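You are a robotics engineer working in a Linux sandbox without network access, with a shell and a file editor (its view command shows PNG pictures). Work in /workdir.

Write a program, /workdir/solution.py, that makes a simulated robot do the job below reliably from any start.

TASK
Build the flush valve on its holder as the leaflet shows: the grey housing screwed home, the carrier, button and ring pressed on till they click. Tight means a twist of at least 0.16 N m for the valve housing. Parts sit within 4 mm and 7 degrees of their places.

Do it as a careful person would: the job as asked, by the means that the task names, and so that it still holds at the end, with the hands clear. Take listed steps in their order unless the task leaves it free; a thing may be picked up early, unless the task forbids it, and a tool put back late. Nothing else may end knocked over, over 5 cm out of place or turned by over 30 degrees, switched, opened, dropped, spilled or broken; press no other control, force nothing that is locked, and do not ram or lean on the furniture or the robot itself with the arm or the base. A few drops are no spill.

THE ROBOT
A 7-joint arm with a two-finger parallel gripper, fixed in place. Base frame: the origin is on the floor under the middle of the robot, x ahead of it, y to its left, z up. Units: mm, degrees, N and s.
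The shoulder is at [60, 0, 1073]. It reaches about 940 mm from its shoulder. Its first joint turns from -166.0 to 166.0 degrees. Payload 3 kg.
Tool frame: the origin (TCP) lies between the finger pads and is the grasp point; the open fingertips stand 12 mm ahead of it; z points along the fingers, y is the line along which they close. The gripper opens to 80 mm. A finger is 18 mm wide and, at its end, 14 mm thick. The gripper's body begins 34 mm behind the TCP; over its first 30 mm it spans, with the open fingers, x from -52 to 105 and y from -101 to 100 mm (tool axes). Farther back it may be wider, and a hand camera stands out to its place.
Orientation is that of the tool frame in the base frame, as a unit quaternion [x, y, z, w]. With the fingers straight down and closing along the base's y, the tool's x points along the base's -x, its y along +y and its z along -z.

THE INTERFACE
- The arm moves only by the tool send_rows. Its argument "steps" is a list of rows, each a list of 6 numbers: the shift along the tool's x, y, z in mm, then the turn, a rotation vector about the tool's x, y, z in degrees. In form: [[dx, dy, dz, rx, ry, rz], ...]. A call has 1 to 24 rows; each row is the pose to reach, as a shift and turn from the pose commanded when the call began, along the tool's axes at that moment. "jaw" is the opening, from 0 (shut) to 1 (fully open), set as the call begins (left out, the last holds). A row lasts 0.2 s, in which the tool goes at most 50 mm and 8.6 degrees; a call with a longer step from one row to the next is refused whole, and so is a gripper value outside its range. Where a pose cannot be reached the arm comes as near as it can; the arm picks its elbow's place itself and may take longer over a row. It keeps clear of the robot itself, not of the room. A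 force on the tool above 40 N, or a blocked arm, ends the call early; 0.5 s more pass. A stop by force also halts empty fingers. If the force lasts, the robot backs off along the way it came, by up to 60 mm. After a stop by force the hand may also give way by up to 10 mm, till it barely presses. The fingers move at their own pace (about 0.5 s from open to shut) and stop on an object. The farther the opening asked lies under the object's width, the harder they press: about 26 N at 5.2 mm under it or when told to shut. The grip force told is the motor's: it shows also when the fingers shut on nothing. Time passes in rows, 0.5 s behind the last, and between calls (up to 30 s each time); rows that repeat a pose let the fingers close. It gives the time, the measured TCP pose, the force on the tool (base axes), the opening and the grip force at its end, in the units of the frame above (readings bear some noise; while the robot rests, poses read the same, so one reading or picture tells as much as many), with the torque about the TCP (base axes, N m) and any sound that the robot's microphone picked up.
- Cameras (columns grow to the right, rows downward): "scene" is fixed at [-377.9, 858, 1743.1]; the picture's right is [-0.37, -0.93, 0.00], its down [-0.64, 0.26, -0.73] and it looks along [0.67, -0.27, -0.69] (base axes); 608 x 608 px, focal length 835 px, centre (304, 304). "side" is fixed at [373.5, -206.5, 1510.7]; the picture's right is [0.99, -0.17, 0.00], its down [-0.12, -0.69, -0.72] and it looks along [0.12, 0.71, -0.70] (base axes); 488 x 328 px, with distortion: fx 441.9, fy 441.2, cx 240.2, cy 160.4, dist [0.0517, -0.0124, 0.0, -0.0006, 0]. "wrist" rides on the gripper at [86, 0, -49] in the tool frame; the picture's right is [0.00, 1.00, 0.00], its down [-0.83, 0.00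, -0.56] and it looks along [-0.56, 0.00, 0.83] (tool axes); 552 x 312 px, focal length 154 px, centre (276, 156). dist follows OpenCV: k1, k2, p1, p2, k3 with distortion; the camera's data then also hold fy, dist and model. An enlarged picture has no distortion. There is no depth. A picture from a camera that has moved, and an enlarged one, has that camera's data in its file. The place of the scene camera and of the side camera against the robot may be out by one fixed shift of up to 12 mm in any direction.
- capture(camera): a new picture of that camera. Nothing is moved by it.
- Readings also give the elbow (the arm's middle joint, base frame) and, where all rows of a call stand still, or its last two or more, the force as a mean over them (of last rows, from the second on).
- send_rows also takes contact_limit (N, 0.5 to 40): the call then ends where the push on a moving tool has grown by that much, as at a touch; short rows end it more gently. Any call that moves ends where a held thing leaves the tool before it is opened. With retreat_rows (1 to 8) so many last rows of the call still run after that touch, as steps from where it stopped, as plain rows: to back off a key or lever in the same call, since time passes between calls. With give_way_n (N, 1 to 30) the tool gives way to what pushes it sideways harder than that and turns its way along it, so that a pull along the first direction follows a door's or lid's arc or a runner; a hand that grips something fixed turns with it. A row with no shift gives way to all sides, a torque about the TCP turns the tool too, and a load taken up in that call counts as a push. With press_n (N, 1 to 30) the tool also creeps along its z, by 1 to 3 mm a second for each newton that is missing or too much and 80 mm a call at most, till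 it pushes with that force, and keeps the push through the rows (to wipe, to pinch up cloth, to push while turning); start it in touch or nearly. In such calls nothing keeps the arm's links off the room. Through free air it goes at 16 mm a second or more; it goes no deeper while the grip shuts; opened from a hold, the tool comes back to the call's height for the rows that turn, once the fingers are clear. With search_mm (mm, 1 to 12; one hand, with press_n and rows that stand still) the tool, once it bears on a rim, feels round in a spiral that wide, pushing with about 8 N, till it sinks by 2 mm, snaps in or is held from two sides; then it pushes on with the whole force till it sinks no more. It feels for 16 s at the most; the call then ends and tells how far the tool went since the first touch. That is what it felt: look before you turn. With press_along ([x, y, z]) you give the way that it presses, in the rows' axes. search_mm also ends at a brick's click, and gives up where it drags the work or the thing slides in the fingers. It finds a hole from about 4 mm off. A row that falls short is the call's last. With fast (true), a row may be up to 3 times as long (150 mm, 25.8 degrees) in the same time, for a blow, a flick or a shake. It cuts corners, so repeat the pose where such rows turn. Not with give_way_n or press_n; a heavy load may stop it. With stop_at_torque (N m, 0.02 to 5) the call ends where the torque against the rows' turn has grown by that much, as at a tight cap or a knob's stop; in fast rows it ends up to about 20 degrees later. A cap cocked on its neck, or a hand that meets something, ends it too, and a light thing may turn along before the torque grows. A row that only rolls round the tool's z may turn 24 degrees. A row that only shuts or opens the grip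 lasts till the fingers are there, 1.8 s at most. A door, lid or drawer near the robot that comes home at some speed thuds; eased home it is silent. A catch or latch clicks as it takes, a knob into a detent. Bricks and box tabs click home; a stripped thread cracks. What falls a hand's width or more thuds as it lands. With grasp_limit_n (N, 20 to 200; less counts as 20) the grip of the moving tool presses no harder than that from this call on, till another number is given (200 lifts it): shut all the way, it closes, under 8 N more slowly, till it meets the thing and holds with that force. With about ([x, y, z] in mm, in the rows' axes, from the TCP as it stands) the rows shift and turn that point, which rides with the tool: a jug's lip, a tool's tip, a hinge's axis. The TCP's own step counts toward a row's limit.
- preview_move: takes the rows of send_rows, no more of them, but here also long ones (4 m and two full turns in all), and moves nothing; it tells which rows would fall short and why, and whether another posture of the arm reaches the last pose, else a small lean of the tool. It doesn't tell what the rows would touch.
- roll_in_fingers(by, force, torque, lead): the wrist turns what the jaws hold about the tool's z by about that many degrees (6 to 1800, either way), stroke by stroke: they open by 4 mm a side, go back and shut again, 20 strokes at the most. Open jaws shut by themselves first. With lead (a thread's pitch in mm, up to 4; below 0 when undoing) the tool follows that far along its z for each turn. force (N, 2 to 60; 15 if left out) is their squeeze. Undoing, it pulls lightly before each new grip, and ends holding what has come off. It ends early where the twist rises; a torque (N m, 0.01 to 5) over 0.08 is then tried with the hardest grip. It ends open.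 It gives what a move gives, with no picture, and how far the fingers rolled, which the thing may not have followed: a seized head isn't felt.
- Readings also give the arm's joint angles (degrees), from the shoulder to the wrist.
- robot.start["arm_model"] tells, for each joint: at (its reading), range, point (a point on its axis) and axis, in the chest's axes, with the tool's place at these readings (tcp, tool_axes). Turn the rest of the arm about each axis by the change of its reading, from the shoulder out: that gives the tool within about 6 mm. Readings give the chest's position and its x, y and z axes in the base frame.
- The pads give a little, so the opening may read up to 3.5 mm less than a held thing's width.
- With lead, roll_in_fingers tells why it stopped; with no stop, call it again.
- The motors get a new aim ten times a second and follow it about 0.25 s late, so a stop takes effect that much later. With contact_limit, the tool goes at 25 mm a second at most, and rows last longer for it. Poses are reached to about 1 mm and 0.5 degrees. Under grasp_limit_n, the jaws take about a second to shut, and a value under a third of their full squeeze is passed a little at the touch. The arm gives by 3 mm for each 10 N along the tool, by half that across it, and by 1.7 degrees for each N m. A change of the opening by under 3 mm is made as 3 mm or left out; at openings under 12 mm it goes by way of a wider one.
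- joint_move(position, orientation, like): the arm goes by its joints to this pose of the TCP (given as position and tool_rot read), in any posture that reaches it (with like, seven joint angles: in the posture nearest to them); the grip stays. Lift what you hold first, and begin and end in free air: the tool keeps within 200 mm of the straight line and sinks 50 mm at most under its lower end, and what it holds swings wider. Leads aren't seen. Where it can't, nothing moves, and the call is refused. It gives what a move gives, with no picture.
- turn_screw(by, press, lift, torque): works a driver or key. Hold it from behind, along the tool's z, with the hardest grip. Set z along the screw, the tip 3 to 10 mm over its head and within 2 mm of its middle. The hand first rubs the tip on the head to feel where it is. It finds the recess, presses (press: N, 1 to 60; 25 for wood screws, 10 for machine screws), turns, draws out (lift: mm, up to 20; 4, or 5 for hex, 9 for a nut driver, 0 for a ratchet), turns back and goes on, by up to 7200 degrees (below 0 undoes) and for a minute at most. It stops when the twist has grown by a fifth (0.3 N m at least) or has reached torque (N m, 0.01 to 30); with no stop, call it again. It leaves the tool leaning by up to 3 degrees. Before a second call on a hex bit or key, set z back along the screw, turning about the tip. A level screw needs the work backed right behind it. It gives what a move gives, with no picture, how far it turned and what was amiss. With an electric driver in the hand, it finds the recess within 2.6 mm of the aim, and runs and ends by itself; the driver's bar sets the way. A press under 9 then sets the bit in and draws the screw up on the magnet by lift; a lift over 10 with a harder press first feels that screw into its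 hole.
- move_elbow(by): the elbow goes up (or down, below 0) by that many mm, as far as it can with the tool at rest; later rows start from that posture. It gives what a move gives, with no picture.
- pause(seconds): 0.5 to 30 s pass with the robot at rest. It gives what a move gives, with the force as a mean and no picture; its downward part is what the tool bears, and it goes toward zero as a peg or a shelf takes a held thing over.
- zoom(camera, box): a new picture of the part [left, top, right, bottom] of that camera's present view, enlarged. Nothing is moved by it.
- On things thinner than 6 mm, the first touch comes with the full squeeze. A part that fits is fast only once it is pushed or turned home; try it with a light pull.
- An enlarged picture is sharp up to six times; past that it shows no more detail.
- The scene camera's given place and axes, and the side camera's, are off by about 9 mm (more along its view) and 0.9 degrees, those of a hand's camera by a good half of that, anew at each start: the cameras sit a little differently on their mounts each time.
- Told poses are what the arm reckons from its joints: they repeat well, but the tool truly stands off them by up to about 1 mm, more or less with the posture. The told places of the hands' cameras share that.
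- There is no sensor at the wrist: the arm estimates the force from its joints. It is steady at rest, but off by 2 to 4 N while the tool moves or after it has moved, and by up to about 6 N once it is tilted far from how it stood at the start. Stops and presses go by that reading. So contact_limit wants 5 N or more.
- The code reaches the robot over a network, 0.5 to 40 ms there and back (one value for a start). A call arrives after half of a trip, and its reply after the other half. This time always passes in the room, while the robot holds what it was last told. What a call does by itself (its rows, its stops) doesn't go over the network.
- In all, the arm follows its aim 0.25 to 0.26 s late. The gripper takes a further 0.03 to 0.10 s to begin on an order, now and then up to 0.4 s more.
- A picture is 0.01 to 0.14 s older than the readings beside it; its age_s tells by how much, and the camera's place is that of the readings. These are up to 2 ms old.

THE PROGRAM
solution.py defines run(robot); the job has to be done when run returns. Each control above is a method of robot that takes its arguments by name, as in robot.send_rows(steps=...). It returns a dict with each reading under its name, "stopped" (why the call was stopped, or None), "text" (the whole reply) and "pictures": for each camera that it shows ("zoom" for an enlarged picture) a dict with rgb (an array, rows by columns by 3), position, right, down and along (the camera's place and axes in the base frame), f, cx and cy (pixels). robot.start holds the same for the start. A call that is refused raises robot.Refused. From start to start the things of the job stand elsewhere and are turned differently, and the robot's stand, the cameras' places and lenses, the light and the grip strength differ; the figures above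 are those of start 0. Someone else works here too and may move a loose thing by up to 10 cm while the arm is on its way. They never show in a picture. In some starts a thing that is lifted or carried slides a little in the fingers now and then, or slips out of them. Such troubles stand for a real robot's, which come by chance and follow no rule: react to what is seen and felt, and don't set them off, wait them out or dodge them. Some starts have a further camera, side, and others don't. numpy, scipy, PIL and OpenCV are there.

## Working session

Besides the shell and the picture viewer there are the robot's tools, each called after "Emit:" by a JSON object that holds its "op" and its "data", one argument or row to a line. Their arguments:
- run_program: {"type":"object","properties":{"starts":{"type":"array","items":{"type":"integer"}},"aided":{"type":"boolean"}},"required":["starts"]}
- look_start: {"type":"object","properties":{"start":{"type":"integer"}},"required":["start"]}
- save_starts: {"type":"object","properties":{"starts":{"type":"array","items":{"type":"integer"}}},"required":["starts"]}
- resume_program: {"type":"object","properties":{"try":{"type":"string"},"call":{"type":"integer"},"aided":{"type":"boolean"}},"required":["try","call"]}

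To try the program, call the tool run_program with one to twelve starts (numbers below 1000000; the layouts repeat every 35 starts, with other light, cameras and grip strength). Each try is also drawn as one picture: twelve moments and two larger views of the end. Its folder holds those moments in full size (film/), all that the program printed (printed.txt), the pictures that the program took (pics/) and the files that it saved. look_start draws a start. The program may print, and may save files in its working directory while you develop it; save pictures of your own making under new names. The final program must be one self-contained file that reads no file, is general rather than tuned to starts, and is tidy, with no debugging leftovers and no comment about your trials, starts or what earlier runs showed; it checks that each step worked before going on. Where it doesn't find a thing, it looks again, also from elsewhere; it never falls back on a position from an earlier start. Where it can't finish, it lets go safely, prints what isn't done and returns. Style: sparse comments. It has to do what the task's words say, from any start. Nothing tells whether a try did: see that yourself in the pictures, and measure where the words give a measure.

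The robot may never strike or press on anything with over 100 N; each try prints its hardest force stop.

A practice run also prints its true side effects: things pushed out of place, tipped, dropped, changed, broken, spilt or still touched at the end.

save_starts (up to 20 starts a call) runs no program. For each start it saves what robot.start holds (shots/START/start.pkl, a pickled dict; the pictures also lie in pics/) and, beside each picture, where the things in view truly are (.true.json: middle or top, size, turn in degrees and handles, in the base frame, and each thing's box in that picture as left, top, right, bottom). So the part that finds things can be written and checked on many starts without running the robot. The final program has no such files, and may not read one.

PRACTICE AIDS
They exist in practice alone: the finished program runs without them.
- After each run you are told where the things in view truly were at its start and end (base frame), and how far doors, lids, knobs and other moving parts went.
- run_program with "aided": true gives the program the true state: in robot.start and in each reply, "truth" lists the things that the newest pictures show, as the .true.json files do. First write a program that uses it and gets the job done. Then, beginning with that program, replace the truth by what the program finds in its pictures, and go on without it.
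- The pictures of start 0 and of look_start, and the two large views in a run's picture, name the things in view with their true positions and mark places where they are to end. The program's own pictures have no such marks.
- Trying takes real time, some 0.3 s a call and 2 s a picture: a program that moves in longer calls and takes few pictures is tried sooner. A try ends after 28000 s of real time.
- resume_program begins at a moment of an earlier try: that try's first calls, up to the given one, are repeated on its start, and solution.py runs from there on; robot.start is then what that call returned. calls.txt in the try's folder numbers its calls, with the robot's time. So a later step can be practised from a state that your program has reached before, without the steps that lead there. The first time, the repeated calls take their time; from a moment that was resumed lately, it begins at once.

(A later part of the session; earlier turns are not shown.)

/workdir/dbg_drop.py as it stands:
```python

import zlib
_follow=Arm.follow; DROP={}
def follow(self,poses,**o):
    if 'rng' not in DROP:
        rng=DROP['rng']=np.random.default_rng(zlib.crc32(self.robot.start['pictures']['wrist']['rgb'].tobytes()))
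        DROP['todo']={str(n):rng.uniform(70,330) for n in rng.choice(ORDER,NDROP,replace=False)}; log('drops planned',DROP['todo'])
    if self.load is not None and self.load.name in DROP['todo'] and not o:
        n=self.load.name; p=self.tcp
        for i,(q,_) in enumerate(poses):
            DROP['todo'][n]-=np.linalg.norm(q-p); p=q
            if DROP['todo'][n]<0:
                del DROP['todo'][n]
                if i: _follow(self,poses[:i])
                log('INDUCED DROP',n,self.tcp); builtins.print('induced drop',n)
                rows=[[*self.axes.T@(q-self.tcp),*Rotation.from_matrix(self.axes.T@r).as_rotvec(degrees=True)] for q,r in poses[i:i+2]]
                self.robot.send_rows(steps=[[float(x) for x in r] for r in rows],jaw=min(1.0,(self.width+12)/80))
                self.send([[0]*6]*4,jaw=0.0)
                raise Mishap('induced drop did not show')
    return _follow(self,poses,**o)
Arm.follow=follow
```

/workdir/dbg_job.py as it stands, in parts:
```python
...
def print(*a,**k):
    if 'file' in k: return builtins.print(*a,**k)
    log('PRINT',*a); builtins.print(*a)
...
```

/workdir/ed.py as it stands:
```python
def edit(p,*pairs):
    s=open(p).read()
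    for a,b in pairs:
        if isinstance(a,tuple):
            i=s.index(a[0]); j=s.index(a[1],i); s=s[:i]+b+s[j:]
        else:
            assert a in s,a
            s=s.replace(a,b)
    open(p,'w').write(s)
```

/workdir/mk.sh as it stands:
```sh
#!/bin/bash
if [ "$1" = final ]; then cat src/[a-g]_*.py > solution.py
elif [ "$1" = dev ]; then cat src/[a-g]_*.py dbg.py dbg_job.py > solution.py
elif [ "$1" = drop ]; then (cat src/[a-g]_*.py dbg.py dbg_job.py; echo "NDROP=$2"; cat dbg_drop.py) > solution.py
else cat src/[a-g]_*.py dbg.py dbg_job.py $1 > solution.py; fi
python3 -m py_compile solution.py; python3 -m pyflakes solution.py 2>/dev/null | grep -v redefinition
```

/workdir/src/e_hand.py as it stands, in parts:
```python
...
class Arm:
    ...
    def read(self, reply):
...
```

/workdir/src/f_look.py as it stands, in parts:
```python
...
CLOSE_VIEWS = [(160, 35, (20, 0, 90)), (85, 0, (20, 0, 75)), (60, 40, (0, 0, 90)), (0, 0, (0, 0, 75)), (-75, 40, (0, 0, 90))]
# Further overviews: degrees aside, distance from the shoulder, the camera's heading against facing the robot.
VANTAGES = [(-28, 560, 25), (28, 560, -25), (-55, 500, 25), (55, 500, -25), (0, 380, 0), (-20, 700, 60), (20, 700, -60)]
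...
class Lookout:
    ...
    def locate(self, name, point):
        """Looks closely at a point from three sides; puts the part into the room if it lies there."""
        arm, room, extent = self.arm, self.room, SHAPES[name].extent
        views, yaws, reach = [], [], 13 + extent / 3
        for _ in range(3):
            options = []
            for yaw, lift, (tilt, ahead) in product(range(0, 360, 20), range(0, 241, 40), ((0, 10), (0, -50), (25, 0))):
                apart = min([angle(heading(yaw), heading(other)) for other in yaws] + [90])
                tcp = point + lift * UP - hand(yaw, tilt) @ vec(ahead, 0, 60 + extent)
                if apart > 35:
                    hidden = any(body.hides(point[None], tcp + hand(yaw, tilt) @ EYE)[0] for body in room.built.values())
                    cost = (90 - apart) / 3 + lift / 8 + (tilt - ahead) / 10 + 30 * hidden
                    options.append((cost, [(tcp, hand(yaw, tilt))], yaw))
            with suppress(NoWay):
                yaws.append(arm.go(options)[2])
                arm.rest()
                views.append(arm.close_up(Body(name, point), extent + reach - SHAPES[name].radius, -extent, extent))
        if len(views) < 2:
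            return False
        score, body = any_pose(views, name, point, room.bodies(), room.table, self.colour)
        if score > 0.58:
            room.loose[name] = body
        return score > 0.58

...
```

```bash
cd /workdir && python3 - <<'E'
from ed import edit
edit('src/f_look.py',("""            for yaw, lift, (tilt, ahead) in product(range(0, 360, 20), range(0, 241, 40), ((0, 10), (0, -50), (25, 0))):
""","""            for yaw, lift, (tilt, ahead) in product(range(0, 360, 20), range(0, 241, 40), NEAR_VIEWS):
"""),("""# Further overviews:""","""# Views of a loose part: the hand's tilt, and the part's place along the tool's x.
NEAR_VIEWS = [(0, 10), (0, -50), (25, 0), (50, 0)]
# Further overviews:"""))
E
./mk.sh dev; ls runs | tail -5
```

```text
040_start127
040_start128
040_start129
040_start130
041_start128
```

Emit:
{"op": "run_program", "data": {
  "starts": [128,127,140,141,142,143,144,145],
  "aided": true
}}

```text
start 128: the program ran to its end; ended at 942 s after 789 calls; force stops 0; side effects: none; picture: runs/042_start128/film.png
truly, at the start (base frame, mm): valve seal middle [349.0, 381.0, 744.0], turned 122.0 degrees; overflow pipe middle [371.0, 168.0, 815.0], turned -134.0 degrees; large float middle [485.0, 494.0, 760.0], turned 123.0 degrees; small float middle [638.0, 167.0, 753.0], turned 71.0 degrees; valve housing middle [507.0, 94.0, 769.0], turned 32.0 degrees; button carrier middle [479.0, 347.0, 757.0], turned 113.0 degrees; half flush button middle [789.0, 199.0, 749.0], turned -7.0 degrees; full flush ring middle [621.0, 60.0, 746.0], turned -8.0 degrees
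truly, at the end (base frame, mm): valve seal middle [510.0, 226.0, 786.0], turned 90.0 degrees; overflow pipe middle [509.0, 227.0, 865.0], turned -133.0 degrees; large float middle [509.0, 227.0, 814.0], turned 106.0 degrees; small float middle [509.0, 226.0, 883.0], turned 28.0 degrees; valve housing middle [509.0, 226.0, 820.0], turned 168.0 degrees; button carrier middle [509.0, 227.0, 941.0], turned 103.0 degrees; half flush button middle [509.0, 227.0, 956.0], turned -37.0 degrees; full flush ring middle [509.0, 227.0, 954.0], turned 14.0 degrees
The flush valve is built.

start 127: the program ran to its end; ended at 974 s after 810 calls; force stops 0; side effects: none; picture: runs/042_start127/film.png
truly, at the start (base frame, mm): valve seal middle [241.0, 777.0, 744.0], turned -160.0 degrees; overflow pipe middle [227.0, 634.0, 815.0], turned 68.0 degrees; large float middle [279.0, 539.0, 760.0], turned -161.0 degrees; small float middle [472.0, 403.0, 753.0], turned 59.0 degrees; valve housing middle [615.0, 276.0, 769.0], turned 1.0 degrees; button carrier middle [315.0, 679.0, 757.0], turned -142.0 degrees; half flush button middle [698.0, 539.0, 749.0], turned -153.0 degrees; full flush ring middle [698.0, 375.0, 746.0], turned -112.0 degrees
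truly, at the end (base frame, mm): valve seal middle [510.0, 509.0, 786.0], turned -147.0 degrees; overflow pipe middle [509.0, 509.0, 865.0], turned 37.0 degrees; large float middle [509.0, 509.0, 814.0], turned -148.0 degrees; small float middle [509.0, 509.0, 883.0], turned 30.0 degrees; valve housing middle [509.0, 509.0, 820.0], turned -165.0 degrees; button carrier middle [509.0, 509.0, 941.0], turned 180.0 degrees; half flush button middle [509.0, 509.0, 956.0], turned 141.0 degrees; full flush ring middle [509.0, 509.0, 954.0], turned -113.0 degrees
The flush valve is built.

start 140: the program ran to its end; ended at 975 s after 834 calls; force stops 1, the hardest at 47 N; side effects: none; picture: runs/042_start140/film.png
truly, at the start (base frame, mm): valve seal middle [462.0, 628.0, 744.0], turned 140.0 degrees; overflow pipe middle [202.0, 628.0, 815.0], turned 20.0 degrees; large float middle [241.0, 707.0, 760.0], turned -53.0 degrees; small float middle [589.0, 532.0, 753.0], turned 47.0 degrees; valve housing middle [729.0, 275.0, 769.0], turned 79.0 degrees; button carrier middle [386.0, 673.0, 757.0], turned -96.0 degrees; half flush button middle [402.0, 366.0, 749.0], turned -144.0 degrees; full flush ring middle [657.0, 205.0, 746.0], turned 154.0 degrees
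truly, at the end (base frame, mm): valve seal middle [438.0, 510.0, 786.0], turned 113.0 degrees; overflow pipe middle [438.0, 510.0, 865.0], turned 2.0 degrees; large float middle [438.0, 510.0, 814.0], turned -55.0 degrees; small float middle [439.0, 510.0, 883.0], turned 32.0 degrees; valve housing middle [438.0, 509.0, 820.0], turned 85.0 degrees; button carrier middle [438.0, 510.0, 941.0], turned -131.0 degrees; half flush button middle [438.0, 510.0, 956.0], turned -130.0 degrees; full flush ring middle [438.0, 510.0, 954.0], turned -165.0 degrees
large float: the large float slipped out of the fingers
The flush valve is built.

start 141: the program ran to its end; ended at 974 s after 827 calls; force stops 0; side effects: none; picture: runs/042_start141/film.png
truly, at the start (base frame, mm): valve seal middle [286.0, 553.0, 744.0], turned 153.0 degrees; overflow pipe middle [448.0, 415.0, 815.0], turned -112.0 degrees; large float middle [442.0, 669.0, 760.0], turned 175.0 degrees; small float middle [695.0, 437.0, 753.0], turned 128.0 degrees; valve housing middle [548.0, 602.0, 769.0], turned 34.0 degrees; button carrier middle [393.0, 531.0, 757.0], turned 16.0 degrees; half flush button middle [481.0, 311.0, 749.0], turned 88.0 degrees; full flush ring middle [686.0, 336.0, 746.0], turned 126.0 degrees
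truly, at the end (base frame, mm): valve seal middle [510.0, 510.0, 786.0], turned 120.0 degrees; overflow pipe middle [509.0, 509.0, 865.0], turned -130.0 degrees; large float middle [508.0, 509.0, 814.0], turned 141.0 degrees; small float middle [509.0, 509.0, 883.0], turned 109.0 degrees; valve housing middle [509.0, 509.0, 820.0], turned 169.0 degrees; button carrier middle [509.0, 509.0, 941.0], turned 1.0 degrees; half flush button middle [509.0, 509.0, 956.0], turned 64.0 degrees; full flush ring middle [509.0, 509.0, 954.0], turned 162.0 degrees
housing: it is not where it was
The flush valve is built.

start 142: the program ran to its end; ended at 942 s after 791 calls; force stops 0; side effects: none; picture: runs/042_start142/film.png
truly, at the start (base frame, mm): valve seal middle [99.0, 617.0, 744.0], turned -112.0 degrees; overflow pipe middle [164.0, 654.0, 815.0], turned 139.0 degrees; large float middle [241.0, 667.0, 760.0], turned -46.0 degrees; small float middle [494.0, 572.0, 753.0], turned 24.0 degrees; valve housing middle [461.0, 385.0, 769.0], turned -48.0 degrees; button carrier middle [306.0, 752.0, 757.0], turned -150.0 degrees; half flush button middle [564.0, 340.0, 749.0], turned 24.0 degrees; full flush ring middle [387.0, 315.0, 746.0], turned 15.0 degrees; flush valve leaflet middle [556.0, 733.0, 873.0], turned -42.0 degrees
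truly, at the end (base frame, mm): valve seal middle [368.0, 510.0, 786.0], turned -151.0 degrees; overflow pipe middle [367.0, 509.0, 865.0], turned 133.0 degrees; large float middle [368.0, 509.0, 814.0], turned -31.0 degrees; small float middle [368.0, 509.0, 883.0], turned 19.0 degrees; valve housing middle [368.0, 509.0, 820.0], turned -118.0 degrees; button carrier middle [367.0, 509.0, 941.0], turned 138.0 degrees; half flush button middle [367.0, 509.0, 956.0], turned 35.0 degrees; full flush ring middle [367.0, 509.0, 954.0], turned 31.0 degrees
The flush valve is built.

start 143: the program ran to its end; ended at 1124 s after 938 calls; force stops 0; side effects: none; picture: runs/042_start143/film.png
truly, at the start (base frame, mm): valve seal middle [684.0, 438.0, 744.0], turned -110.0 degrees; overflow pipe middle [479.0, 593.0, 815.0], turned -39.0 degrees; large float middle [419.0, 662.0, 760.0], turned -134.0 degrees; small float middle [607.0, 275.0, 753.0], turned -88.0 degrees; valve housing middle [444.0, 476.0, 769.0], turned -179.0 degrees; button carrier middle [491.0, 699.0, 757.0], turned -48.0 degrees; half flush button middle [667.0, 584.0, 749.0], turned -150.0 degrees; full flush ring middle [706.0, 336.0, 746.0], turned -155.0 degrees
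truly, at the end (base frame, mm): valve seal middle [580.0, 509.0, 786.0], turned -101.0 degrees; overflow pipe middle [579.0, 509.0, 865.0], turned -33.0 degrees; large float middle [579.0, 508.0, 814.0], turned -82.0 degrees; small float middle [580.0, 509.0, 883.0], turned -69.0 degrees; valve housing middle [580.0, 509.0, 820.0], turned 74.0 degrees; button carrier middle [579.0, 509.0, 941.0], turned -62.0 degrees; half flush button middle [579.0, 509.0, 956.0], turned 159.0 degrees; full flush ring middle [579.0, 509.0, 954.0], turned -123.0 degrees
seal: it is not where it was
The flush valve is built.

start 144: the program ran to its end; ended at 1037 s after 870 calls; force stops 0; side effects: none; picture: runs/042_start144/film.png
truly, at the start (base frame, mm): valve seal middle [306.0, 707.0, 744.0], turned 142.0 degrees; overflow pipe middle [216.0, 651.0, 815.0], turned 82.0 degrees; large float middle [153.0, 837.0, 760.0], turned 168.0 degrees; small float middle [440.0, 588.0, 753.0], turned 91.0 degrees; valve housing middle [410.0, 267.0, 769.0], turned -5.0 degrees; button carrier middle [31.0, 707.0, 757.0], turned -15.0 degrees; half flush button middle [272.0, 397.0, 749.0], turned -159.0 degrees; full flush ring middle [464.0, 434.0, 746.0], turned 144.0 degrees
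truly, at the end (base frame, mm): valve seal middle [297.0, 510.0, 786.0], turned 176.0 degrees; overflow pipe middle [297.0, 509.0, 865.0], turned 78.0 degrees; large float middle [298.0, 510.0, 814.0], turned -133.0 degrees; small float middle [297.0, 509.0, 883.0], turned 71.0 degrees; valve housing middle [297.0, 509.0, 820.0], turned -133.0 degrees; button carrier middle [297.0, 509.0, 941.0], turned -16.0 degrees; half flush button middle [297.0, 509.0, 956.0], turned 167.0 degrees; full flush ring middle [297.0, 509.0, 954.0], turned 142.0 degrees
carrier: it is not where it was
The flush valve is built.

start 145: the program ran to its end; ended at 992 s after 824 calls; force stops 0; side effects: none; picture: runs/042_start145/film.png
truly, at the start (base frame, mm): valve seal middle [777.0, 282.0, 744.0], turned 153.0 degrees; overflow pipe middle [805.0, -119.0, 815.0], turned 177.0 degrees; large float middle [719.0, 187.0, 760.0], turned 89.0 degrees; small float middle [553.0, -297.0, 753.0], turned 126.0 degrees; valve housing middle [807.0, 36.0, 769.0], turned -63.0 degrees; button carrier middle [626.0, 276.0, 757.0], turned -42.0 degrees; half flush button middle [769.0, -45.0, 749.0], turned -106.0 degrees; full flush ring middle [622.0, -145.0, 746.0], turned 4.0 degrees
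truly, at the end (base frame, mm): valve seal middle [671.0, 0.0, 786.0], turned 131.0 degrees; overflow pipe middle [670.0, 0.0, 865.0], turned -128.0 degrees; large float middle [670.0, 1.0, 814.0], turned 117.0 degrees; small float middle [670.0, 1.0, 883.0], turned 142.0 degrees; valve housing middle [670.0, 0.0, 820.0], turned 180.0 degrees; button carrier middle [670.0, 0.0, 941.0], turned -84.0 degrees; half flush button middle [670.0, 0.0, 956.0], turned -133.0 degrees; full flush ring middle [670.0, 0.0, 954.0], turned 4.0 degrees
The flush valve is built.
```

```bash
cd /workdir; grep -n -B6 -A10 '  ! ' runs/042_start140/log.txt | grep -v 'snap\|torque' | cut -c1-330 | head -120
```

```text
11-[149s 160r #134] sight seal [462.53 627.56 742.61] moved [-3.63 -2.35  0.  ] 0.99
12-[154s 163r #138] sight seal [462.37 627.38 742.61] moved [-0.15 -0.18  0.  ] 1.0
13-[162s 170r #147] check_load seal [-1.21  0.24 13.95] [  1.54   0.01 -57.28] 0.99 w 42.5
14-[162s 170r #147] grasp seal direct True w 42.5 ff 40.0 tilt 0 [53.8 56.1  4.8 73.9 -5.  50.  32.5]
15-[168s 176r #152] check_load seal [-1.28  0.26 14.08] [ -0.95  -0.02 -57.29] 0.9 w 42.5
16-[169s 177r #154] aim base [-0.1   0.33 70.  ] 0.94
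17:[217s 227r #198]    ! send_rows [439.0, 509.1, 794.4] [54.3, 38.1, -0.9, 107.4, -0.6, 34.1, 54.1] stopped in row 3: the force on the tool passed its limit at 47 N (the readings are from after the stop); the commanded pose is now {}
18-[218s 228r #199] lower 828.6:2 827.7:1 825.4:2 824.2:1 822.9:2 822.6:4 821.7:6 821.4:7 821.2:11 821.2:13 821.2:15 818.9:16 818.7:17 817.0:18 815.6:17 813.8:16 811.9:16 810.7:17 809.8:19 808.8:19 807.4:20 805.9:21 804.6:21 803.2:20 801.5:21 799.8:20 798.1:21 796.8:21 795.2:21 793.4:19 792.1:19 790.3:19 789.0:19 787.7:20 785.8:
19-[224s 232r #204] inspect seal 1.3337962291685699 0.95 [-0.89  0.14 24.  ]
20-[254s 268r #226] lower 793.3:2 792.1:3 790.9:3 790.5:6 790.5:9 790.4:13 789.8:13 789.6:15 789.5:17 789.4:19 789.4:24 789.3:26 789.2:30 789.4:12 drift [0.6 1.2] F [-0.32 -1.98 11.8 ]
21-[256s 270r #227] press ('seal', np.float64(1.3337962291685699), 29) 0.59 0
22-[263s 275r #235] sight pipe [202.54 628.89 813.61] moved [-3.31 -2.57  0.  ] 0.99
23-[268s 278r #239] sight pipe [202.27 628.79 813.61] moved [-0.27 -0.1   0.  ] 0.86
24-[277s 286r #248] check_load pipe [  0.12  -1.79 151.2 ] [ -2.35   0.82 -57.25] 0.83 w 24.5
25-[277s 286r #248] grasp pipe direct True w 24.5 ff 35.2 tilt 0 [ 71.6  27.3   6.2 105.3  -3.9  47.7  77.6]
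26-[284s 294r #253] check_load pipe [ -3.08  -1.95 159.28] [ -0.41   0.87 -57.29] 0.96 w 24.5
27-[287s 297r #258] aim seal [ 0.92  0.9  32.  ] 0.89
28-[310s 322r #277] lower 794.6:2 792.8:2 792.0:3 789.8:3 788.7:4 788.6:7 788.6:9 788.5:12 788.7:14 788.7:18 788.6:20 788.6:21 788.7:10 drift [0.8 0.1] F [ 0.34 -0.24 10.27]
29-[315s 327r #282] inspect pipe 0.17191225114402187 1.0 [-0.18  0.2  32.  ]
30-[323s 332r #290] sight blue [240.72 707.37 758.61] moved [-2.66 -0.39  0.  ] 1.0
31-[328s 335r #294] sight blue [240.6  707.23 758.61] moved [-0.12 -0.14  0.  ] 1.0
32-[334s 340r #300] check_load blue [ 0.41  0.56 41.34] [ -0.91  -0.55 -57.29] 0.98 w 45.6
33-[334s 340r #300] grasp blue direct True w 45.6 ff 40.7 tilt 0 [ 68.3  50.7   9.8  79.9 -10.1  50.3  50.5]
34:[337s 343r #302]    ! send_rows [283.3, 679.8, 962.2] [64.5, 35.8, 9.6, 83.4, -7.0, 61.0, 53.1] stopped in row 3: the held thing left the tool; the commanded pose is now the measured one {'heard': 'thud'}
35-[337s 343r #302] PRINT large float: the large float slipped out of the fingers
36-[367s 370r #332] locate blue [280.04 734.56 758.61] True (3, 0.96, array([279.2 , 732.93, 758.34]), array([-0.,  0.,  1.]))
37-[367s 370r #332] search_table [] {'housing': ([733.0, 274.0, 768.0], [1.0, -0.2, 0.0])}
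38-[378s 376r #339] sight blue [279.34 732.65 758.34] moved [ 0.14 -0.28  0.  ] 0.97
39-[383s 379r #343] sight blue [279.12 732.42 758.34] moved [-0.22 -0.24  0.  ] 0.92
40-[391s 385r #352] check_load blue [ 1.07  0.43 41.47] [ -1.12  -0.18 -57.29] 1.0 w 45.4
41-[391s 385r #352] grasp blue direct True w 45.4 ff 41.4 tilt 0 [  71.1   57.8    3.4   66.    -3.2   56.1 -118.5]
42-[398s 392r #357] check_load blue [ 0.32  0.46 41.83] [  0.1   -0.26 -57.3 ] 0.99 w 45.4
43-[401s 396r #362] aim pipe [  0.08   0.04 182.  ] 0.97
44-[419s 412r #374] lower 871.9:3 870.4:3 868.8:2 866.7:3 865.6:3 drift [-0.4  0.1] F [ 0.41 -0.03  2.55]
--
58-[596s 610r #507] housing_height 3.07 0.97
59-[614s 627r #519] housing_height 2.63 0.95
60-[632s 643r #531] housing_height 1.99 0.89
61-[649s 662r #543] housing_height 1.75 0.91
62-[666s 676r #555] housing_height 1.38 0.97
63-[683s 689r #567] housing_height 1.01 1.0
65-[696s 698r #579] housing_height 1.07 0.95
67-[706s 706r #590] housing_height 1.01 0.91
68-[724s 715r #599] sight green [560.8  335.28 751.61] moved [-0.09 -0.19  0.  ] 1.0
69-[728s 718r #603] sight green [560.79 335.22 751.61] moved [-0.   -0.06  0.  ] 0.99
70-[736s 726r #612] check_load green [ 0.25  0.39 26.97] [ -1.37  -0.09 -57.28] 0.98 w 40.1
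71-[736s 726r #612] grasp green direct True w 40.1 ff 41.5 tilt 0 [ 41.7  33.   -7.7 115.1   7.2  32.3  40.5]
72-[742s 733r #616] check_load green [ 0.11  0.43 27.03] [ -1.21  -0.57 -57.28] 0.99 w 40.1
73-[743s 735r #618] aim pipe [ -0.08  -0.01 182.  ] 1.0
74:[750s 746r #624]    ! send_rows [439.0, 509.1, 952.9] [53.0, 21.7, 0.6, 107.2, -2.0, 50.4, 25.0] stopped in row 12: the force on the tool changed by as much as was asked; the commanded pose now lies on the row's line, as far al {}
75-[784s 882r #654] lower 925.3:3 922.2:2 921.4:1 920.0:1 918.4:2 917.0:3 915.4:3 914.2:3 911.9:3 911.0:3 909.1:3 908.1:2 906.7:5 904.9:4 903.2:4 902.3:4 901.7:5 901.3:7 897.3:3 896.0:3 894.4:3 893.5:3 891.1:4 890.8:4 888.9:4 887.3:4 885.2:4 884.3:3 882.3:4 881.2:4 drift [0.9 0. ] F [ 0.34 -0.59  3.92]
76-[790s 886r #659] inspect green 0.3654747980802995 0.99 [  0.63   1.28 112.  ]
77-[797s 891r #665] sight carrier [386.72 673.39 755.41] moved [-2.81 -3.03  0.  ] 0.94
78-[803s 896r #669] sight carrier [386.9  673.47 755.41] moved [0.18 0.08 0.  ] 0.84
79-[810s 903r #678] check_load carrier [-0.66  0.28 37.01] [  0.09  -0.01 -57.3 ] 0.97 w 8.4
80-[810s 903r #678] grasp carrier direct True w 8.4 ff 40.8 tilt 0 [62.  54.6  2.9 72.4 -2.8 53.4 46.5]
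81-[816s 909r #682] check_load carrier [-1.14  0.2  36.93] [  1.03   0.2  -57.29] 0.98 w 8.4
82-[819s 913r #687] aim pipe [  0.1    0.83 182.  ] 1.0
84-[844s 975r #711] lower 941.7:1 939.4:1 938.3:2 937.3:2 935.8:2 934.2:3 933.8:5 933.1:7 932.3:9 929.0:7 928.6:9 928.4:10 928.1:12 927.8:14 927.5:15 926.9:17 926.7:19 922.5:17 922.6:7 drift [ 0.2 -0.5] F [ 1.19 -2.49  7.13]
85-[850s 983r #716] inspect carrier 0.375148305249013 0.98 [ -0.14   0.82 166.  ]
86-[857s 988r #722] sight button [402.6  366.47 747.31] moved [-1.52 -0.11  0.  ] 1.0
87-[862s 991r #726] sight button [402.6  366.13 747.31] moved [ 0.   -0.34  0.  ] 1.0
88-[868s 997r #732] check_load button [-0.19  0.33 14.74] [  0.74   0.01 -57.3 ] 1.0 w 22.1
89-[868s 997r #732] grasp button direct True w 22.1 ff 40.5 tilt 0 [ 54.1  23.6  -6.2 135.9   7.6  20.9  84.4]
90-[873s 1004r #736] check_load button [-0.35  0.39 14.81] [  1.07  -0.15 -57.29] 1.0 w 22.1
91-[876s 1008r #741] aim carrier [  0.18   0.54 199.6 ] 0.97
93-[898s 1061r #762] lower 958.0:3 956.8:2 955.3:2 954.0:3 952.2:3 951.3:2 948.8:2 947.7:3 947.5:5 947.4:9 947.3:10 947.2:13 947.0:16 946.9:18 946.2:20 946.2:11 drift [ 0.8 -0.4] F [ 2.16 -0.6  10.82]
94-[903s 1067r #767] inspect button 0.40134474532271724 0.99 [  0.25   0.67 189.  ]
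95-[912s 1072r #774] sight ring [657.43 205.08 745.11] moved [-2.35  0.05  0.  ] 1.0
96-[916s 1075r #778] sight ring [657.16 205.17 745.12] moved [-0.27  0.09  0.  ] 0.99
97-[924s 1082r #787] check_load ring [ 1.02  0.29 14.6 ] [ -0.1    0.25 -57.3 ] 0.99 w 47.8
98-[924s 1082r #787] grasp ring direct True w 47.8 ff 41.4 tilt 0 [ 20.3  37.9  -1.3 108.1   1.1  33.7  74.6]
99-[933s 1093r #793] check_load ring [ 0.97  0.29 14.63] [ -0.06   0.25 -57.3 ] 0.99 w 47.8
100-[936s 1097r #798] aim carrier [  0.12   0.83 199.6 ] 0.98
102-[965s 1155r #825] lower 965.5:2 964.0:2 962.7:2 960.6:2 959.7:2 958.2:2 956.7:3 955.1:2 952.7:2 952.0:2 950.4:3 949.1:3 948.0:3 948.0:6 947.9:8 947.9:12 947.8:13 947.7:16 947.6:18 947.4:20 946.9:23 946.6:11 drift [0.  0.5] F [ 1.31 -1.08 11.34]
103-[970s 1160r #830] inspect ring 1.3906268631430976 0.94 [ -0.2    1.03 189.  ]
104-[970s 1160r #830] PRINT The flush valve is built.
```

```bash
cd /workdir && sed -n 18p runs/042_start140/log.txt; for r in runs/042_*; do echo $r; grep -m1 ' lower ' $r/log.txt | rev | cut -c1-260 | rev; done
```

```text
[218s 228r #199] lower 828.6:2 827.7:1 825.4:2 824.2:1 822.9:2 822.6:4 821.7:6 821.4:7 821.2:11 821.2:13 821.2:15 818.9:16 818.7:17 817.0:18 815.6:17 813.8:16 811.9:16 810.7:17 809.8:19 808.8:19 807.4:20 805.9:21 804.6:21 803.2:20 801.5:21 799.8:20 798.1:21 796.8:21 795.2:21 793.4:19 792.1:19 790.3:19 789.0:19 787.7:20 785.8:21 784.8:20 782.7:20 781.5:20 780.6:21 780.3:25 780.8:-11 drift [ 1.5 -0.1] F [  4.76   2.53 -11.26]
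runs/042_start127
runs/042_start128
runs/042_start140
runs/042_start141
runs/042_start142
runs/042_start143
runs/042_start144
runs/042_start145bash: rev: command not found
bash: rev: command not found
bash: rev: command not found
bash: rev: command not found
bash: rev: command not found
bash: rev: command not found
bash: rev: command not found
bash: rev: command not found
bash: rev: command not found
bash: rev: command not found
bash: rev: command not found
bash: rev: command not found
bash: rev: command not found
bash: rev: command not found
bash: rev: command not found
bash: rev: command not found
```

```bash
cd /workdir && for r in runs/04[02]_* runs/032_* runs/031_*; do echo -n "$r "; grep -m1 ' lower ' $r/log.txt | python3 -c "import sys;s=sys.stdin.read().strip();print(s[-190:])"; done
```

```text
runs/040_start107 [134s 114r #123] lower 747.5:1 746.2:1 745.4:1 744.1:2 743.1:2 742.3:2 741.1:2 740.4:2 740.4:4 740.3:6 740.1:8 740.2:4 drift [0.2 0.2] F [-0.8  -1.14  4.47]
runs/040_start112 [185s 149r #166] lower 746.6:0 745.8:0 744.6:1 743.7:1 742.7:2 741.5:2 740.8:2 740.7:4 740.7:7 740.8:2 drift [-0.1 -0.9] F [-0.48 -0.22  2.47]
runs/040_start125 [136s 121r #126] lower 747.2:2 746.1:1 745.0:3 744.2:3 743.0:3 742.1:2 741.1:3 740.1:3 739.9:5 739.9:7 739.9:9 739.9:5 drift [0.5 0. ] F [ 1.75 -0.59  5.34]
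runs/040_start126 [137s 112r #127] lower 746.7:-0 745.9:-0 744.9:-1 743.7:-1 742.7:-1 741.6:-1 740.5:-1 739.8:-0 739.8:2 739.8:4 739.8:6 739.9:2 drift [-0.8  0.2] F [-0.73  2.69  1.95]
runs/040_start127 
runs/040_start128 796.7:9 795.1:10 793.5:10 792.2:9 790.8:8 789.8:8 788.2:8 786.6:9 785.2:9 783.7:8 782.0:8 781.8:10 781.7:16 781.7:18 781.7:22 781.7:27 781.7:29 781.7:10 drift [0.6 0.4] F [-0.21 -2.76  9.63]
runs/040_start129 [135s 115r #125] lower 746.5:0 746.6:0 744.9:1 743.9:1 742.8:1 741.8:1 740.8:1 740.7:3 740.7:5 740.7:2 drift [-0.1 -0.3] F [ 2.32 -0.42  1.68]
runs/040_start130 [238s 202r #192] lower 749.6:-0 748.7:1 747.2:1 746.3:2 745.4:2 744.3:1 743.1:3 742.4:2 741.3:1 740.3:2 739.2:2 738.3:3 738.2:5 737.8:7 737.9:3 drift [ 0.  -0.7] F [-0.76  1.66  2.6 ]
runs/042_start127 [152s 151r #129] lower 746.3:-1 745.1:-0 744.3:-1 743.5:-0 742.4:-1 741.2:-1 740.3:-1 739.8:-0 739.8:1 739.8:3 739.8:5 739.8:3 drift [0.1 0.4] F [-1.79  1.22  2.66]
runs/042_start128 [140s 148r #124] lower 746.4:0 745.3:0 744.4:0 743.4:0 743.4:-0 741.9:-1 741.0:-0 740.7:1 740.6:4 740.6:6 740.7:3 drift [0.  0.3] F [-0.27  0.44  2.52]
runs/042_start140 [136s 147r #124] lower 745.5:1 744.6:2 743.3:3 742.5:2 741.6:2 740.5:2 739.6:1 739.5:3 739.5:6 739.5:2 drift [0.  0.3] F [ 1.94 -0.23  1.97]
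runs/042_start141 [198s 185r #173] lower 775.9:-1 774.8:-1 773.7:-0 772.6:0 771.6:0 771.6:0 770.3:-0 770.2:2 770.0:4 770.0:3 drift [0.  0.2] F [ 1.   -0.73  2.88]
runs/042_start142 [141s 141r #127] lower 746.8:2 745.6:2 744.7:2 743.4:3 742.5:2 741.6:2 740.6:2 740.6:4 740.5:6 740.6:2 drift [0.1 0.1] F [-0.08  0.08  2.  ]
runs/042_start143 [165s 160r #135] lower 746.6:2 745.8:1 744.6:2 743.5:3 742.4:1 741.6:1 740.4:1 740.5:1 740.2:3 740.2:5 740.1:6 740.1:8 740.1:6 drift [1.2 0.4] F [-5.86 -0.97  6.3 ]
runs/042_start144 [149s 151r #130] lower 748.2:1 746.8:2 745.7:-0 744.7:-0 743.7:-1 743.7:-1 742.4:2 741.2:2 741.1:5 740.9:7 741.0:1 drift [-0.3 -0.4] F [0.62 1.86 1.19]
runs/042_start145 [143s 147r #125] lower 775.7:1 773.9:0 773.1:0 771.7:1 771.8:1 770.2:1 770.0:2 770.0:3 770.0:5 770.0:7 770.0:5 drift [0.2 0.1] F [-1.4   0.76  5.31]
runs/032_start109 [144s 121r #129] lower 746.9:2 746.0:2 746.0:2 744.3:2 743.3:2 742.0:2 741.4:2 740.3:3 740.3:5 740.1:7 740.1:7 740.0:9 740.3:5 drift [0.5 0.5] F [-1.09 -0.22  4.97]
runs/032_start110 [138s 119r #124] lower 776.1:2 775.1:2 774.1:2 772.8:2 771.7:2 771.8:2 770.4:2 770.1:4 770.2:6 770.2:9 770.2:5 drift [ 0.4 -0.2] F [-0.18  2.11  4.91]
runs/032_start117 [144s 127r #127] lower 774.4:-1 774.5:-1 773.2:-1 772.0:-1 771.2:-1 770.7:1 769.8:2 769.3:3 769.4:4 769.5:6 769.5:4 drift [ 0.4 -0.2] F [1.18 0.33 3.65]
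runs/032_start118 [135s 120r #122] lower 745.7:1 744.7:1 743.8:2 742.7:3 741.7:3 740.8:2 739.7:3 739.6:5 739.6:7 739.7:3 drift [-0.6  0.6] F [ 0.27 -0.39  3.42]
runs/032_start120 [139s 118r #127] lower 746.8:-2 745.8:-1 744.9:-1 743.6:-1 742.9:-1 741.8:-0 740.6:0 739.7:0 739.7:2 739.7:4 739.8:1 drift [-0.1  0.1] F [-0.62 -1.56  0.78]
runs/032_start121 [134s 114r #119] lower 746.8:-1 746.8:0 746.7:2 746.7:4 746.8:1 drift [0.3 0.2] F [-0.95  0.61  0.71]
runs/032_start122 1 796.5:11 794.7:11 793.8:11 792.1:11 790.3:10 789.1:10 787.3:10 786.5:11 784.6:10 783.0:10 782.2:12 782.2:15 781.9:19 781.7:22 781.7:24 781.6:29 781.6:9 drift [-0.1  0.7] F [1.86 1.49 8.65]
runs/032_start124 [134s 119r #120] lower 746.7:-1 746.1:0 745.0:0 743.9:-0 742.9:-0 741.9:-0 740.9:-0 739.8:-1 739.6:2 739.6:4 739.6:0 drift [-0.3 -0.6] F [-0.74 -0.82  0.22]
runs/031_start70 [133s 118r #126] lower 747.5:2 746.5:2 745.4:2 744.4:2 743.4:1 743.1:3 743.1:4 743.1:6 742.9:8 742.9:4 drift [0.6 0.1] F [-0.31 -0.42  4.49]
runs/031_start73 [151s 130r #132] lower 747.5:-0 746.3:0 745.1:-1 744.0:1 743.2:-0 742.1:-0 740.9:-1 740.5:1 740.5:2 740.5:4 740.4:5 740.4:4 drift [0.1 0.6] F [-0.9  -0.54  3.81]
runs/031_start74 [146s 132r #126] lower 747.5:0 746.2:1 745.1:1 744.0:1 743.1:0 742.1:0 740.9:-0 740.9:2 740.9:2 740.8:5 740.8:3 drift [0.2 0. ] F [-0.64  0.42  2.72]
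runs/031_start78  799.9:18 799.0:18 796.7:18 795.7:19 793.8:18 793.0:18 791.0:19 789.2:19 788.0:19 786.8:19 784.7:19 783.8:20 782.2:20 782.2:24 782.1:26 782.1:31 782.1:9 drift [0.1 0.3] F [-3.58 -0.46  9.39]
runs/031_start80 796.6:11 794.6:10 792.9:10 791.6:10 789.9:10 788.4:10 786.8:10 785.6:10 784.3:10 782.9:10 782.6:12 782.5:17 782.5:19 782.4:24 782.4:26 782.4:30 782.4:10 drift [0.3 0. ] F [-0.12 -3.61 10.09]
runs/031_start81  802.0:20 801.5:20 799.8:20 797.9:20 796.1:20 795.1:19 793.4:18 792.1:19 790.6:18 789.2:19 787.5:20 785.4:19 784.5:19 782.9:21 782.9:24 782.8:26 782.7:8 drift [0.5 0. ] F [ 0.38 -0.03  8.23]
runs/031_start88 ] lower 751.2:-2 750.2:-2 749.1:-1 748.1:-1 747.1:0 747.1:1 746.3:0 745.4:-1 744.2:-1 742.9:-1 742.5:1 742.6:4 742.5:4 741.3:4 740.6:4 740.4:5 740.4:3 drift [-0.1 -1.2] F [-0.22  0.49  3.45]
runs/031_start89 [142s 131r #127] lower 747.1:1 746.0:2 745.0:2 743.8:3 743.2:3 742.1:2 741.0:3 740.5:4 740.5:6 740.7:2 drift [-0.7 -0.4] F [-0.96 -0.21  2.15]
```

```bash
cd /workdir && ./mk.sh final && cp solution.py final_v2.py && wc -l solution.py && awk 'length>125{print FILENAME": "FNR": "length}' solution.py; grep -n 'open(\|pickle\|truth\|start [0-9]\|TODO\|debug\|import ' solution.py; grep -n '#' solution.py; python3 - <<'E'
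import ast,re
src=open('/workdir/solution.py').read(); t=ast.parse(src)
names=[n.name for n in ast.walk(t) if isinstance(n,(ast.FunctionDef,ast.ClassDef))]+[x.id for n in t.body if isinstance(n,ast.Assign) for x in n.targets if isinstance(x,ast.Name)]
print('unused:',[n for n in names if len(re.findall(r'\b'+n+r'\b',src))<2])
E
```

```text
2:from contextlib import suppress
3:from functools import reduce
4:from itertools import islice, product
5:from typing import NamedTuple
7:import cv2
8:import numpy as np
9:from scipy.optimize import least_squares
10:from scipy.spatial import cKDTree
11:from scipy.spatial.transform import Rotation
66:# ---------------------------------------------------------------- shapes
182:# ---------------------------------------------------------------- pictures
368:# ---------------------------------------------------------------- the parts
406:# ---------------------------------------------------------------- finding things
408:# Width, depth and height of the leaflet's board and of the holder's block.
697:# ---------------------------------------------------------------- the arm
699:# Balls that cover the arm: how far back along the link, how far out to its side (forearm only), radius.
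1048:# ---------------------------------------------------------------- knowing the table
1050:# Views of the base: the camera's heading against facing the robot, the hand's tilt, the base's place in the tool frame.
1053:# Views of a loose part: the hand's tilt, and the part's place along the tool's x.
1055:# Further overviews: degrees aside, distance from the shoulder, the camera's heading against facing the robot.
1278:# ---------------------------------------------------------------- the job
1281:    tip: float      # the fingertips' height over the part's foot, in the grip
1282:    width: float    # the part's width there
1283:    onto: str       # the built part that it is aimed at
1284:    entry: float    # its foot's height over the base's foot where it meets the stack
1285:    home: float     # and where it ends
1286:    bite: float     # how far it has to be on before it may be let go
1287:    push: float     # N, in the grip
1288:    face: float     # the height of the face that fingertips can press on
1289:    spread: float   # their opening for that
1303:GIVE = 0.3          # mm per N along the tool
1406:            with suppress(DeadEnd):     # it gets another chance in its turn
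1446:    # -------- taking a part
1603:    # -------- putting it on
1661:            self.lower(floor - 6, 4)    # only lightly onto its thread
1688:    # -------- seating it
unused: ['run']
```

```bash
cd /workdir; ./mk.sh final; cp solution.py final_v2.py; wc -l solution.py; awk 'length>125{print FILENAME": "FNR": "length}' solution.py; tail -12 solution.py; diff final_v1.py final_v2.py | grep -c '^[<>]'; free -m | head -2
```

```text
1810 solution.py
                print(f'while leaving: {mishap}')


def run(robot):
    job = Job(robot)
    try:
        job.build()
    except Exception as trouble:
        print(f'{trouble}. Not done: ' + ', '.join(LABELS[name] for name in ORDER if name not in job.done))
    else:
        print('The flush valve is built.')
    job.leave()
44
               total        used        free      shared  buff/cache   available
Mem:            3984         314        3733          13         121        3670
```

Emit:
{"op": "run_program", "data": {
  "starts": [26,27,28,29,30]
}}

```text
start 26: the program ran to its end; ended at 937 s after 802 calls; force stops 0; side effects: none; picture: runs/043_start26/film.png
truly, at the start (base frame, mm): valve seal middle [287.0, 429.0, 744.0], turned 109.0 degrees; overflow pipe middle [416.0, 622.0, 815.0], turned 67.0 degrees; large float middle [72.0, 719.0, 760.0], turned 67.0 degrees; small float middle [534.0, 272.0, 753.0], turned 33.0 degrees; valve housing middle [533.0, 523.0, 769.0], turned -131.0 degrees; button carrier middle [205.0, 777.0, 757.0], turned -87.0 degrees; half flush button middle [466.0, 379.0, 749.0], turned -27.0 degrees; full flush ring middle [653.0, 350.0, 746.0], turned 32.0 degrees
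truly, at the end (base frame, mm): valve seal middle [368.0, 509.0, 786.0], turned 107.0 degrees; overflow pipe middle [368.0, 509.0, 865.0], turned 83.0 degrees; large float middle [368.0, 509.0, 814.0], turned 99.0 degrees; small float middle [368.0, 510.0, 883.0], turned 17.0 degrees; valve housing middle [368.0, 509.0, 820.0], turned -123.0 degrees; button carrier middle [368.0, 509.0, 941.0], turned -138.0 degrees; half flush button middle [368.0, 509.0, 956.0], turned -40.0 degrees; full flush ring middle [368.0, 509.0, 954.0], turned 32.0 degrees
large float: the large float slipped out of the fingers
The flush valve is built.

start 27: the program ran to its end; ended at 1005 s after 850 calls; force stops 1, the hardest at 40 N; side effects: none; picture: runs/043_start27/film.png
truly, at the start (base frame, mm): valve seal middle [528.0, 588.0, 744.0], turned 46.0 degrees; overflow pipe middle [183.0, 793.0, 815.0], turned -115.0 degrees; large float middle [288.0, 466.0, 760.0], turned 119.0 degrees; small float middle [470.0, 640.0, 753.0], turned 109.0 degrees; valve housing middle [500.0, 415.0, 769.0], turned 109.0 degrees; button carrier middle [293.0, 804.0, 757.0], turned 5.0 degrees; half flush button middle [289.0, 640.0, 749.0], turned -8.0 degrees; full flush ring middle [646.0, 282.0, 746.0], turned -7.0 degrees
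truly, at the end (base frame, mm): valve seal middle [403.0, 545.0, 786.0], turned 26.0 degrees; overflow pipe middle [403.0, 544.0, 865.0], turned 164.0 degrees; large float middle [403.0, 545.0, 814.0], turned 85.0 degrees; small float middle [403.0, 544.0, 883.0], turned 167.0 degrees; valve housing middle [403.0, 544.0, 820.0], turned 92.0 degrees; button carrier middle [403.0, 544.0, 941.0], turned 26.0 degrees; half flush button middle [403.0, 544.0, 956.0], turned -3.0 degrees; full flush ring middle [403.0, 544.0, 954.0], turned 43.0 degrees
The flush valve is built.

start 28: the program ran to its end; ended at 2305 s after 2111 calls; force stops 1, the hardest at 40 N; side effects: none; picture: runs/043_start28/film.png
truly, at the start (base frame, mm): valve seal middle [238.0, 797.0, 744.0], turned -174.0 degrees; overflow pipe middle [514.0, 737.0, 815.0], turned 80.0 degrees; large float middle [308.0, 610.0, 760.0], turned 116.0 degrees; small float middle [532.0, 317.0, 753.0], turned 93.0 degrees; valve housing middle [790.0, 364.0, 769.0], turned -38.0 degrees; button carrier middle [304.0, 755.0, 757.0], turned -51.0 degrees; half flush button middle [402.0, 483.0, 749.0], turned -157.0 degrees; full flush ring middle [598.0, 486.0, 746.0], turned 36.0 degrees
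truly, at the end (base frame, mm): valve seal middle [156.0, 801.0, 744.0], turned -85.0 degrees; overflow pipe middle [514.0, 737.0, 815.0], turned 80.0 degrees; large float middle [308.0, 610.0, 760.0], turned 116.0 degrees; small float middle [532.0, 317.0, 753.0], turned 93.0 degrees; valve housing middle [790.0, 364.0, 769.0], turned -38.0 degrees; button carrier middle [304.0, 755.0, 757.0], turned -51.0 degrees; half flush button middle [755.0, 185.0, 749.0], turned -152.0 degrees; full flush ring middle [598.0, 486.0, 746.0], turned 36.0 degrees
seal: no good grip was found
seal: no good grip was found
seal: no good grip was found
seal: no good grip was found
seal: no good grip was found
seal: no good grip was found
seal: no good grip was found
seal: no good grip was found
seal: no good grip was found
the seal could not be fitted. Not done: seal, overflow pipe, large float, housing, small float, carrier, button, ring

start 29: the program ran to its end; ended at 1103 s after 907 calls; force stops 0; side effects: none; picture: runs/043_start29/film.png
truly, at the start (base frame, mm): valve seal middle [239.0, 586.0, 744.0], turned -122.0 degrees; overflow pipe middle [258.0, 711.0, 815.0], turned -79.0 degrees; large float middle [261.0, 821.0, 760.0], turned -151.0 degrees; small float middle [537.0, 273.0, 753.0], turned -122.0 degrees; valve housing middle [404.0, 375.0, 769.0], turned 63.0 degrees; button carrier middle [426.0, 677.0, 757.0], turned -155.0 degrees; half flush button middle [499.0, 642.0, 749.0], turned 132.0 degrees; full flush ring middle [644.0, 298.0, 746.0], turned 65.0 degrees
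truly, at the end (base frame, mm): valve seal middle [403.0, 545.0, 786.0], turned -150.0 degrees; overflow pipe middle [403.0, 545.0, 865.0], turned -109.0 degrees; large float middle [403.0, 544.0, 814.0], turned 129.0 degrees; small float middle [403.0, 545.0, 883.0], turned -109.0 degrees; valve housing middle [403.0, 544.0, 820.0], turned 83.0 degrees; button carrier middle [403.0, 545.0, 941.0], turned -157.0 degrees; half flush button middle [403.0, 545.0, 956.0], turned 151.0 degrees; full flush ring middle [403.0, 545.0, 954.0], turned 113.0 degrees
The flush valve is built.

start 30: the program ran to its end; ended at 993 s after 836 calls; force stops 0; side effects: none; picture: runs/043_start30/film.png
truly, at the start (base frame, mm): valve seal middle [163.0, 487.0, 744.0], turned -90.0 degrees; overflow pipe middle [298.0, 363.0, 815.0], turned -57.0 degrees; large float middle [269.0, 666.0, 760.0], turned 62.0 degrees; small float middle [495.0, 449.0, 753.0], turned -114.0 degrees; valve housing middle [597.0, 202.0, 769.0], turned -59.0 degrees; button carrier middle [306.0, 828.0, 757.0], turned -101.0 degrees; half flush button middle [464.0, 270.0, 749.0], turned -97.0 degrees; full flush ring middle [445.0, 511.0, 746.0], turned 139.0 degrees
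truly, at the end (base frame, mm): valve seal middle [332.0, 474.0, 786.0], turned -107.0 degrees; overflow pipe middle [333.0, 474.0, 865.0], turned -39.0 degrees; large float middle [332.0, 474.0, 814.0], turned 77.0 degrees; small float middle [333.0, 474.0, 883.0], turned -144.0 degrees; valve housing middle [332.0, 474.0, 820.0], turned -120.0 degrees; button carrier middle [333.0, 474.0, 941.0], turned -119.0 degrees; half flush button middle [333.0, 474.0, 956.0], turned -72.0 degrees; full flush ring middle [333.0, 474.0, 954.0], turned 167.0 degrees
The flush valve is built.
```

View /workdir/runs/043_start28/film.png

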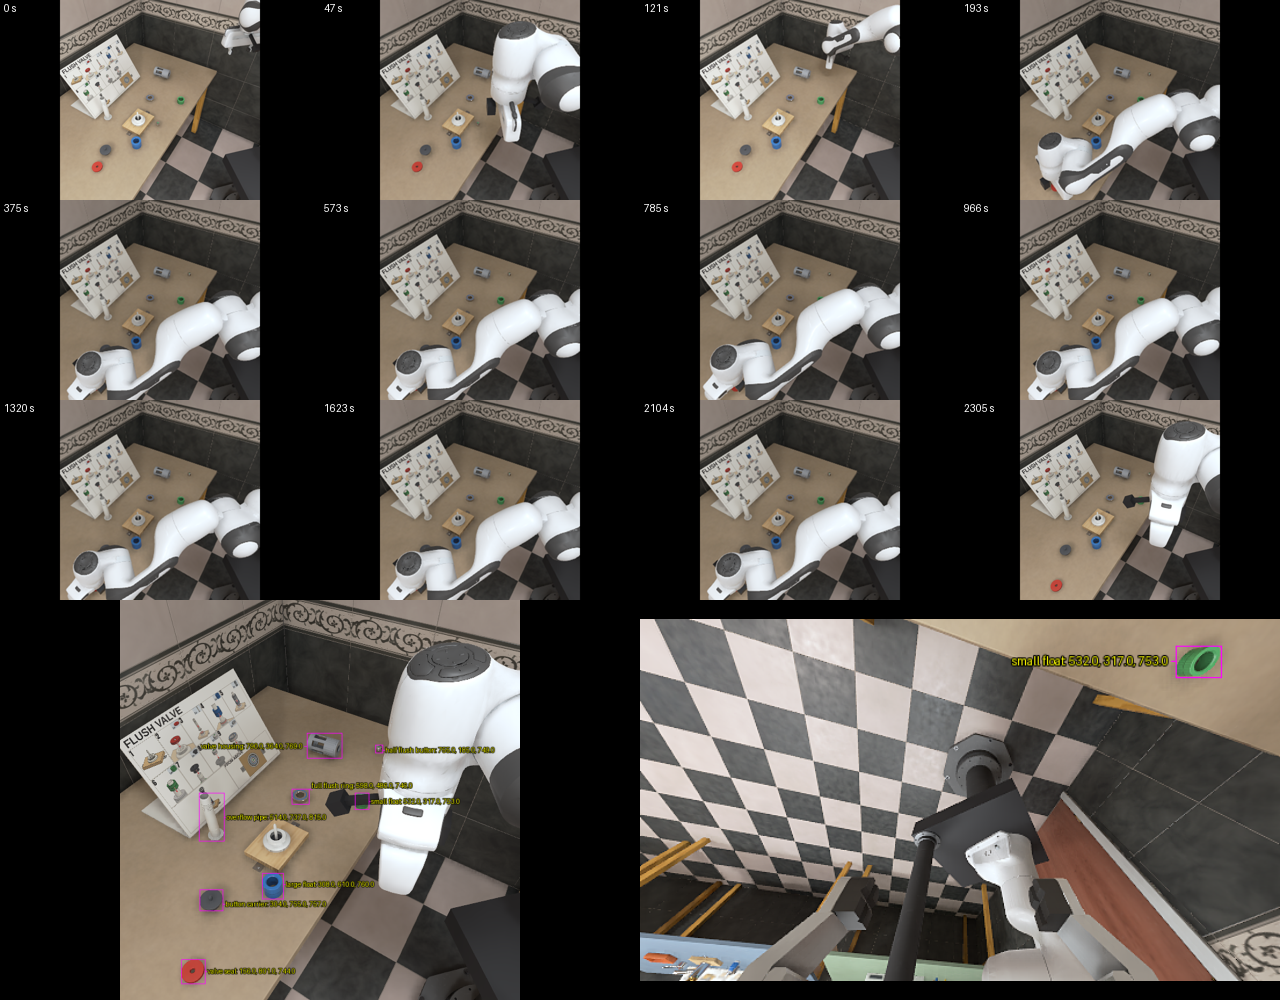

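```bash
cd /workdir; ls runs/043_start28 runs/043_start28/film; ls runs/043_start28/pics | wc -l; sed -n 1,5p runs/043_start28/calls.txt | cut -c1-250; grep -n 'jaw' runs/043_start28/calls.txt | head -30 | cut -c1-200
```

```text
runs/043_start28:
calls.txt
film
film.png
pics
printed.txt
solution.py

runs/043_start28/film:
00_0s.png
01_47s.png
02_121s.png
03_193s.png
04_375s.png
05_573s.png
06_785s.png
07_966s.png
08_1320s.png
09_1623s.png
10_2104s.png
11_2305s.png
526
1 0.8 s send_rows
2 2.8 s send_rows
3 4.0 s joint_move
4 5.0 s pause
5 5.0 s capture
```

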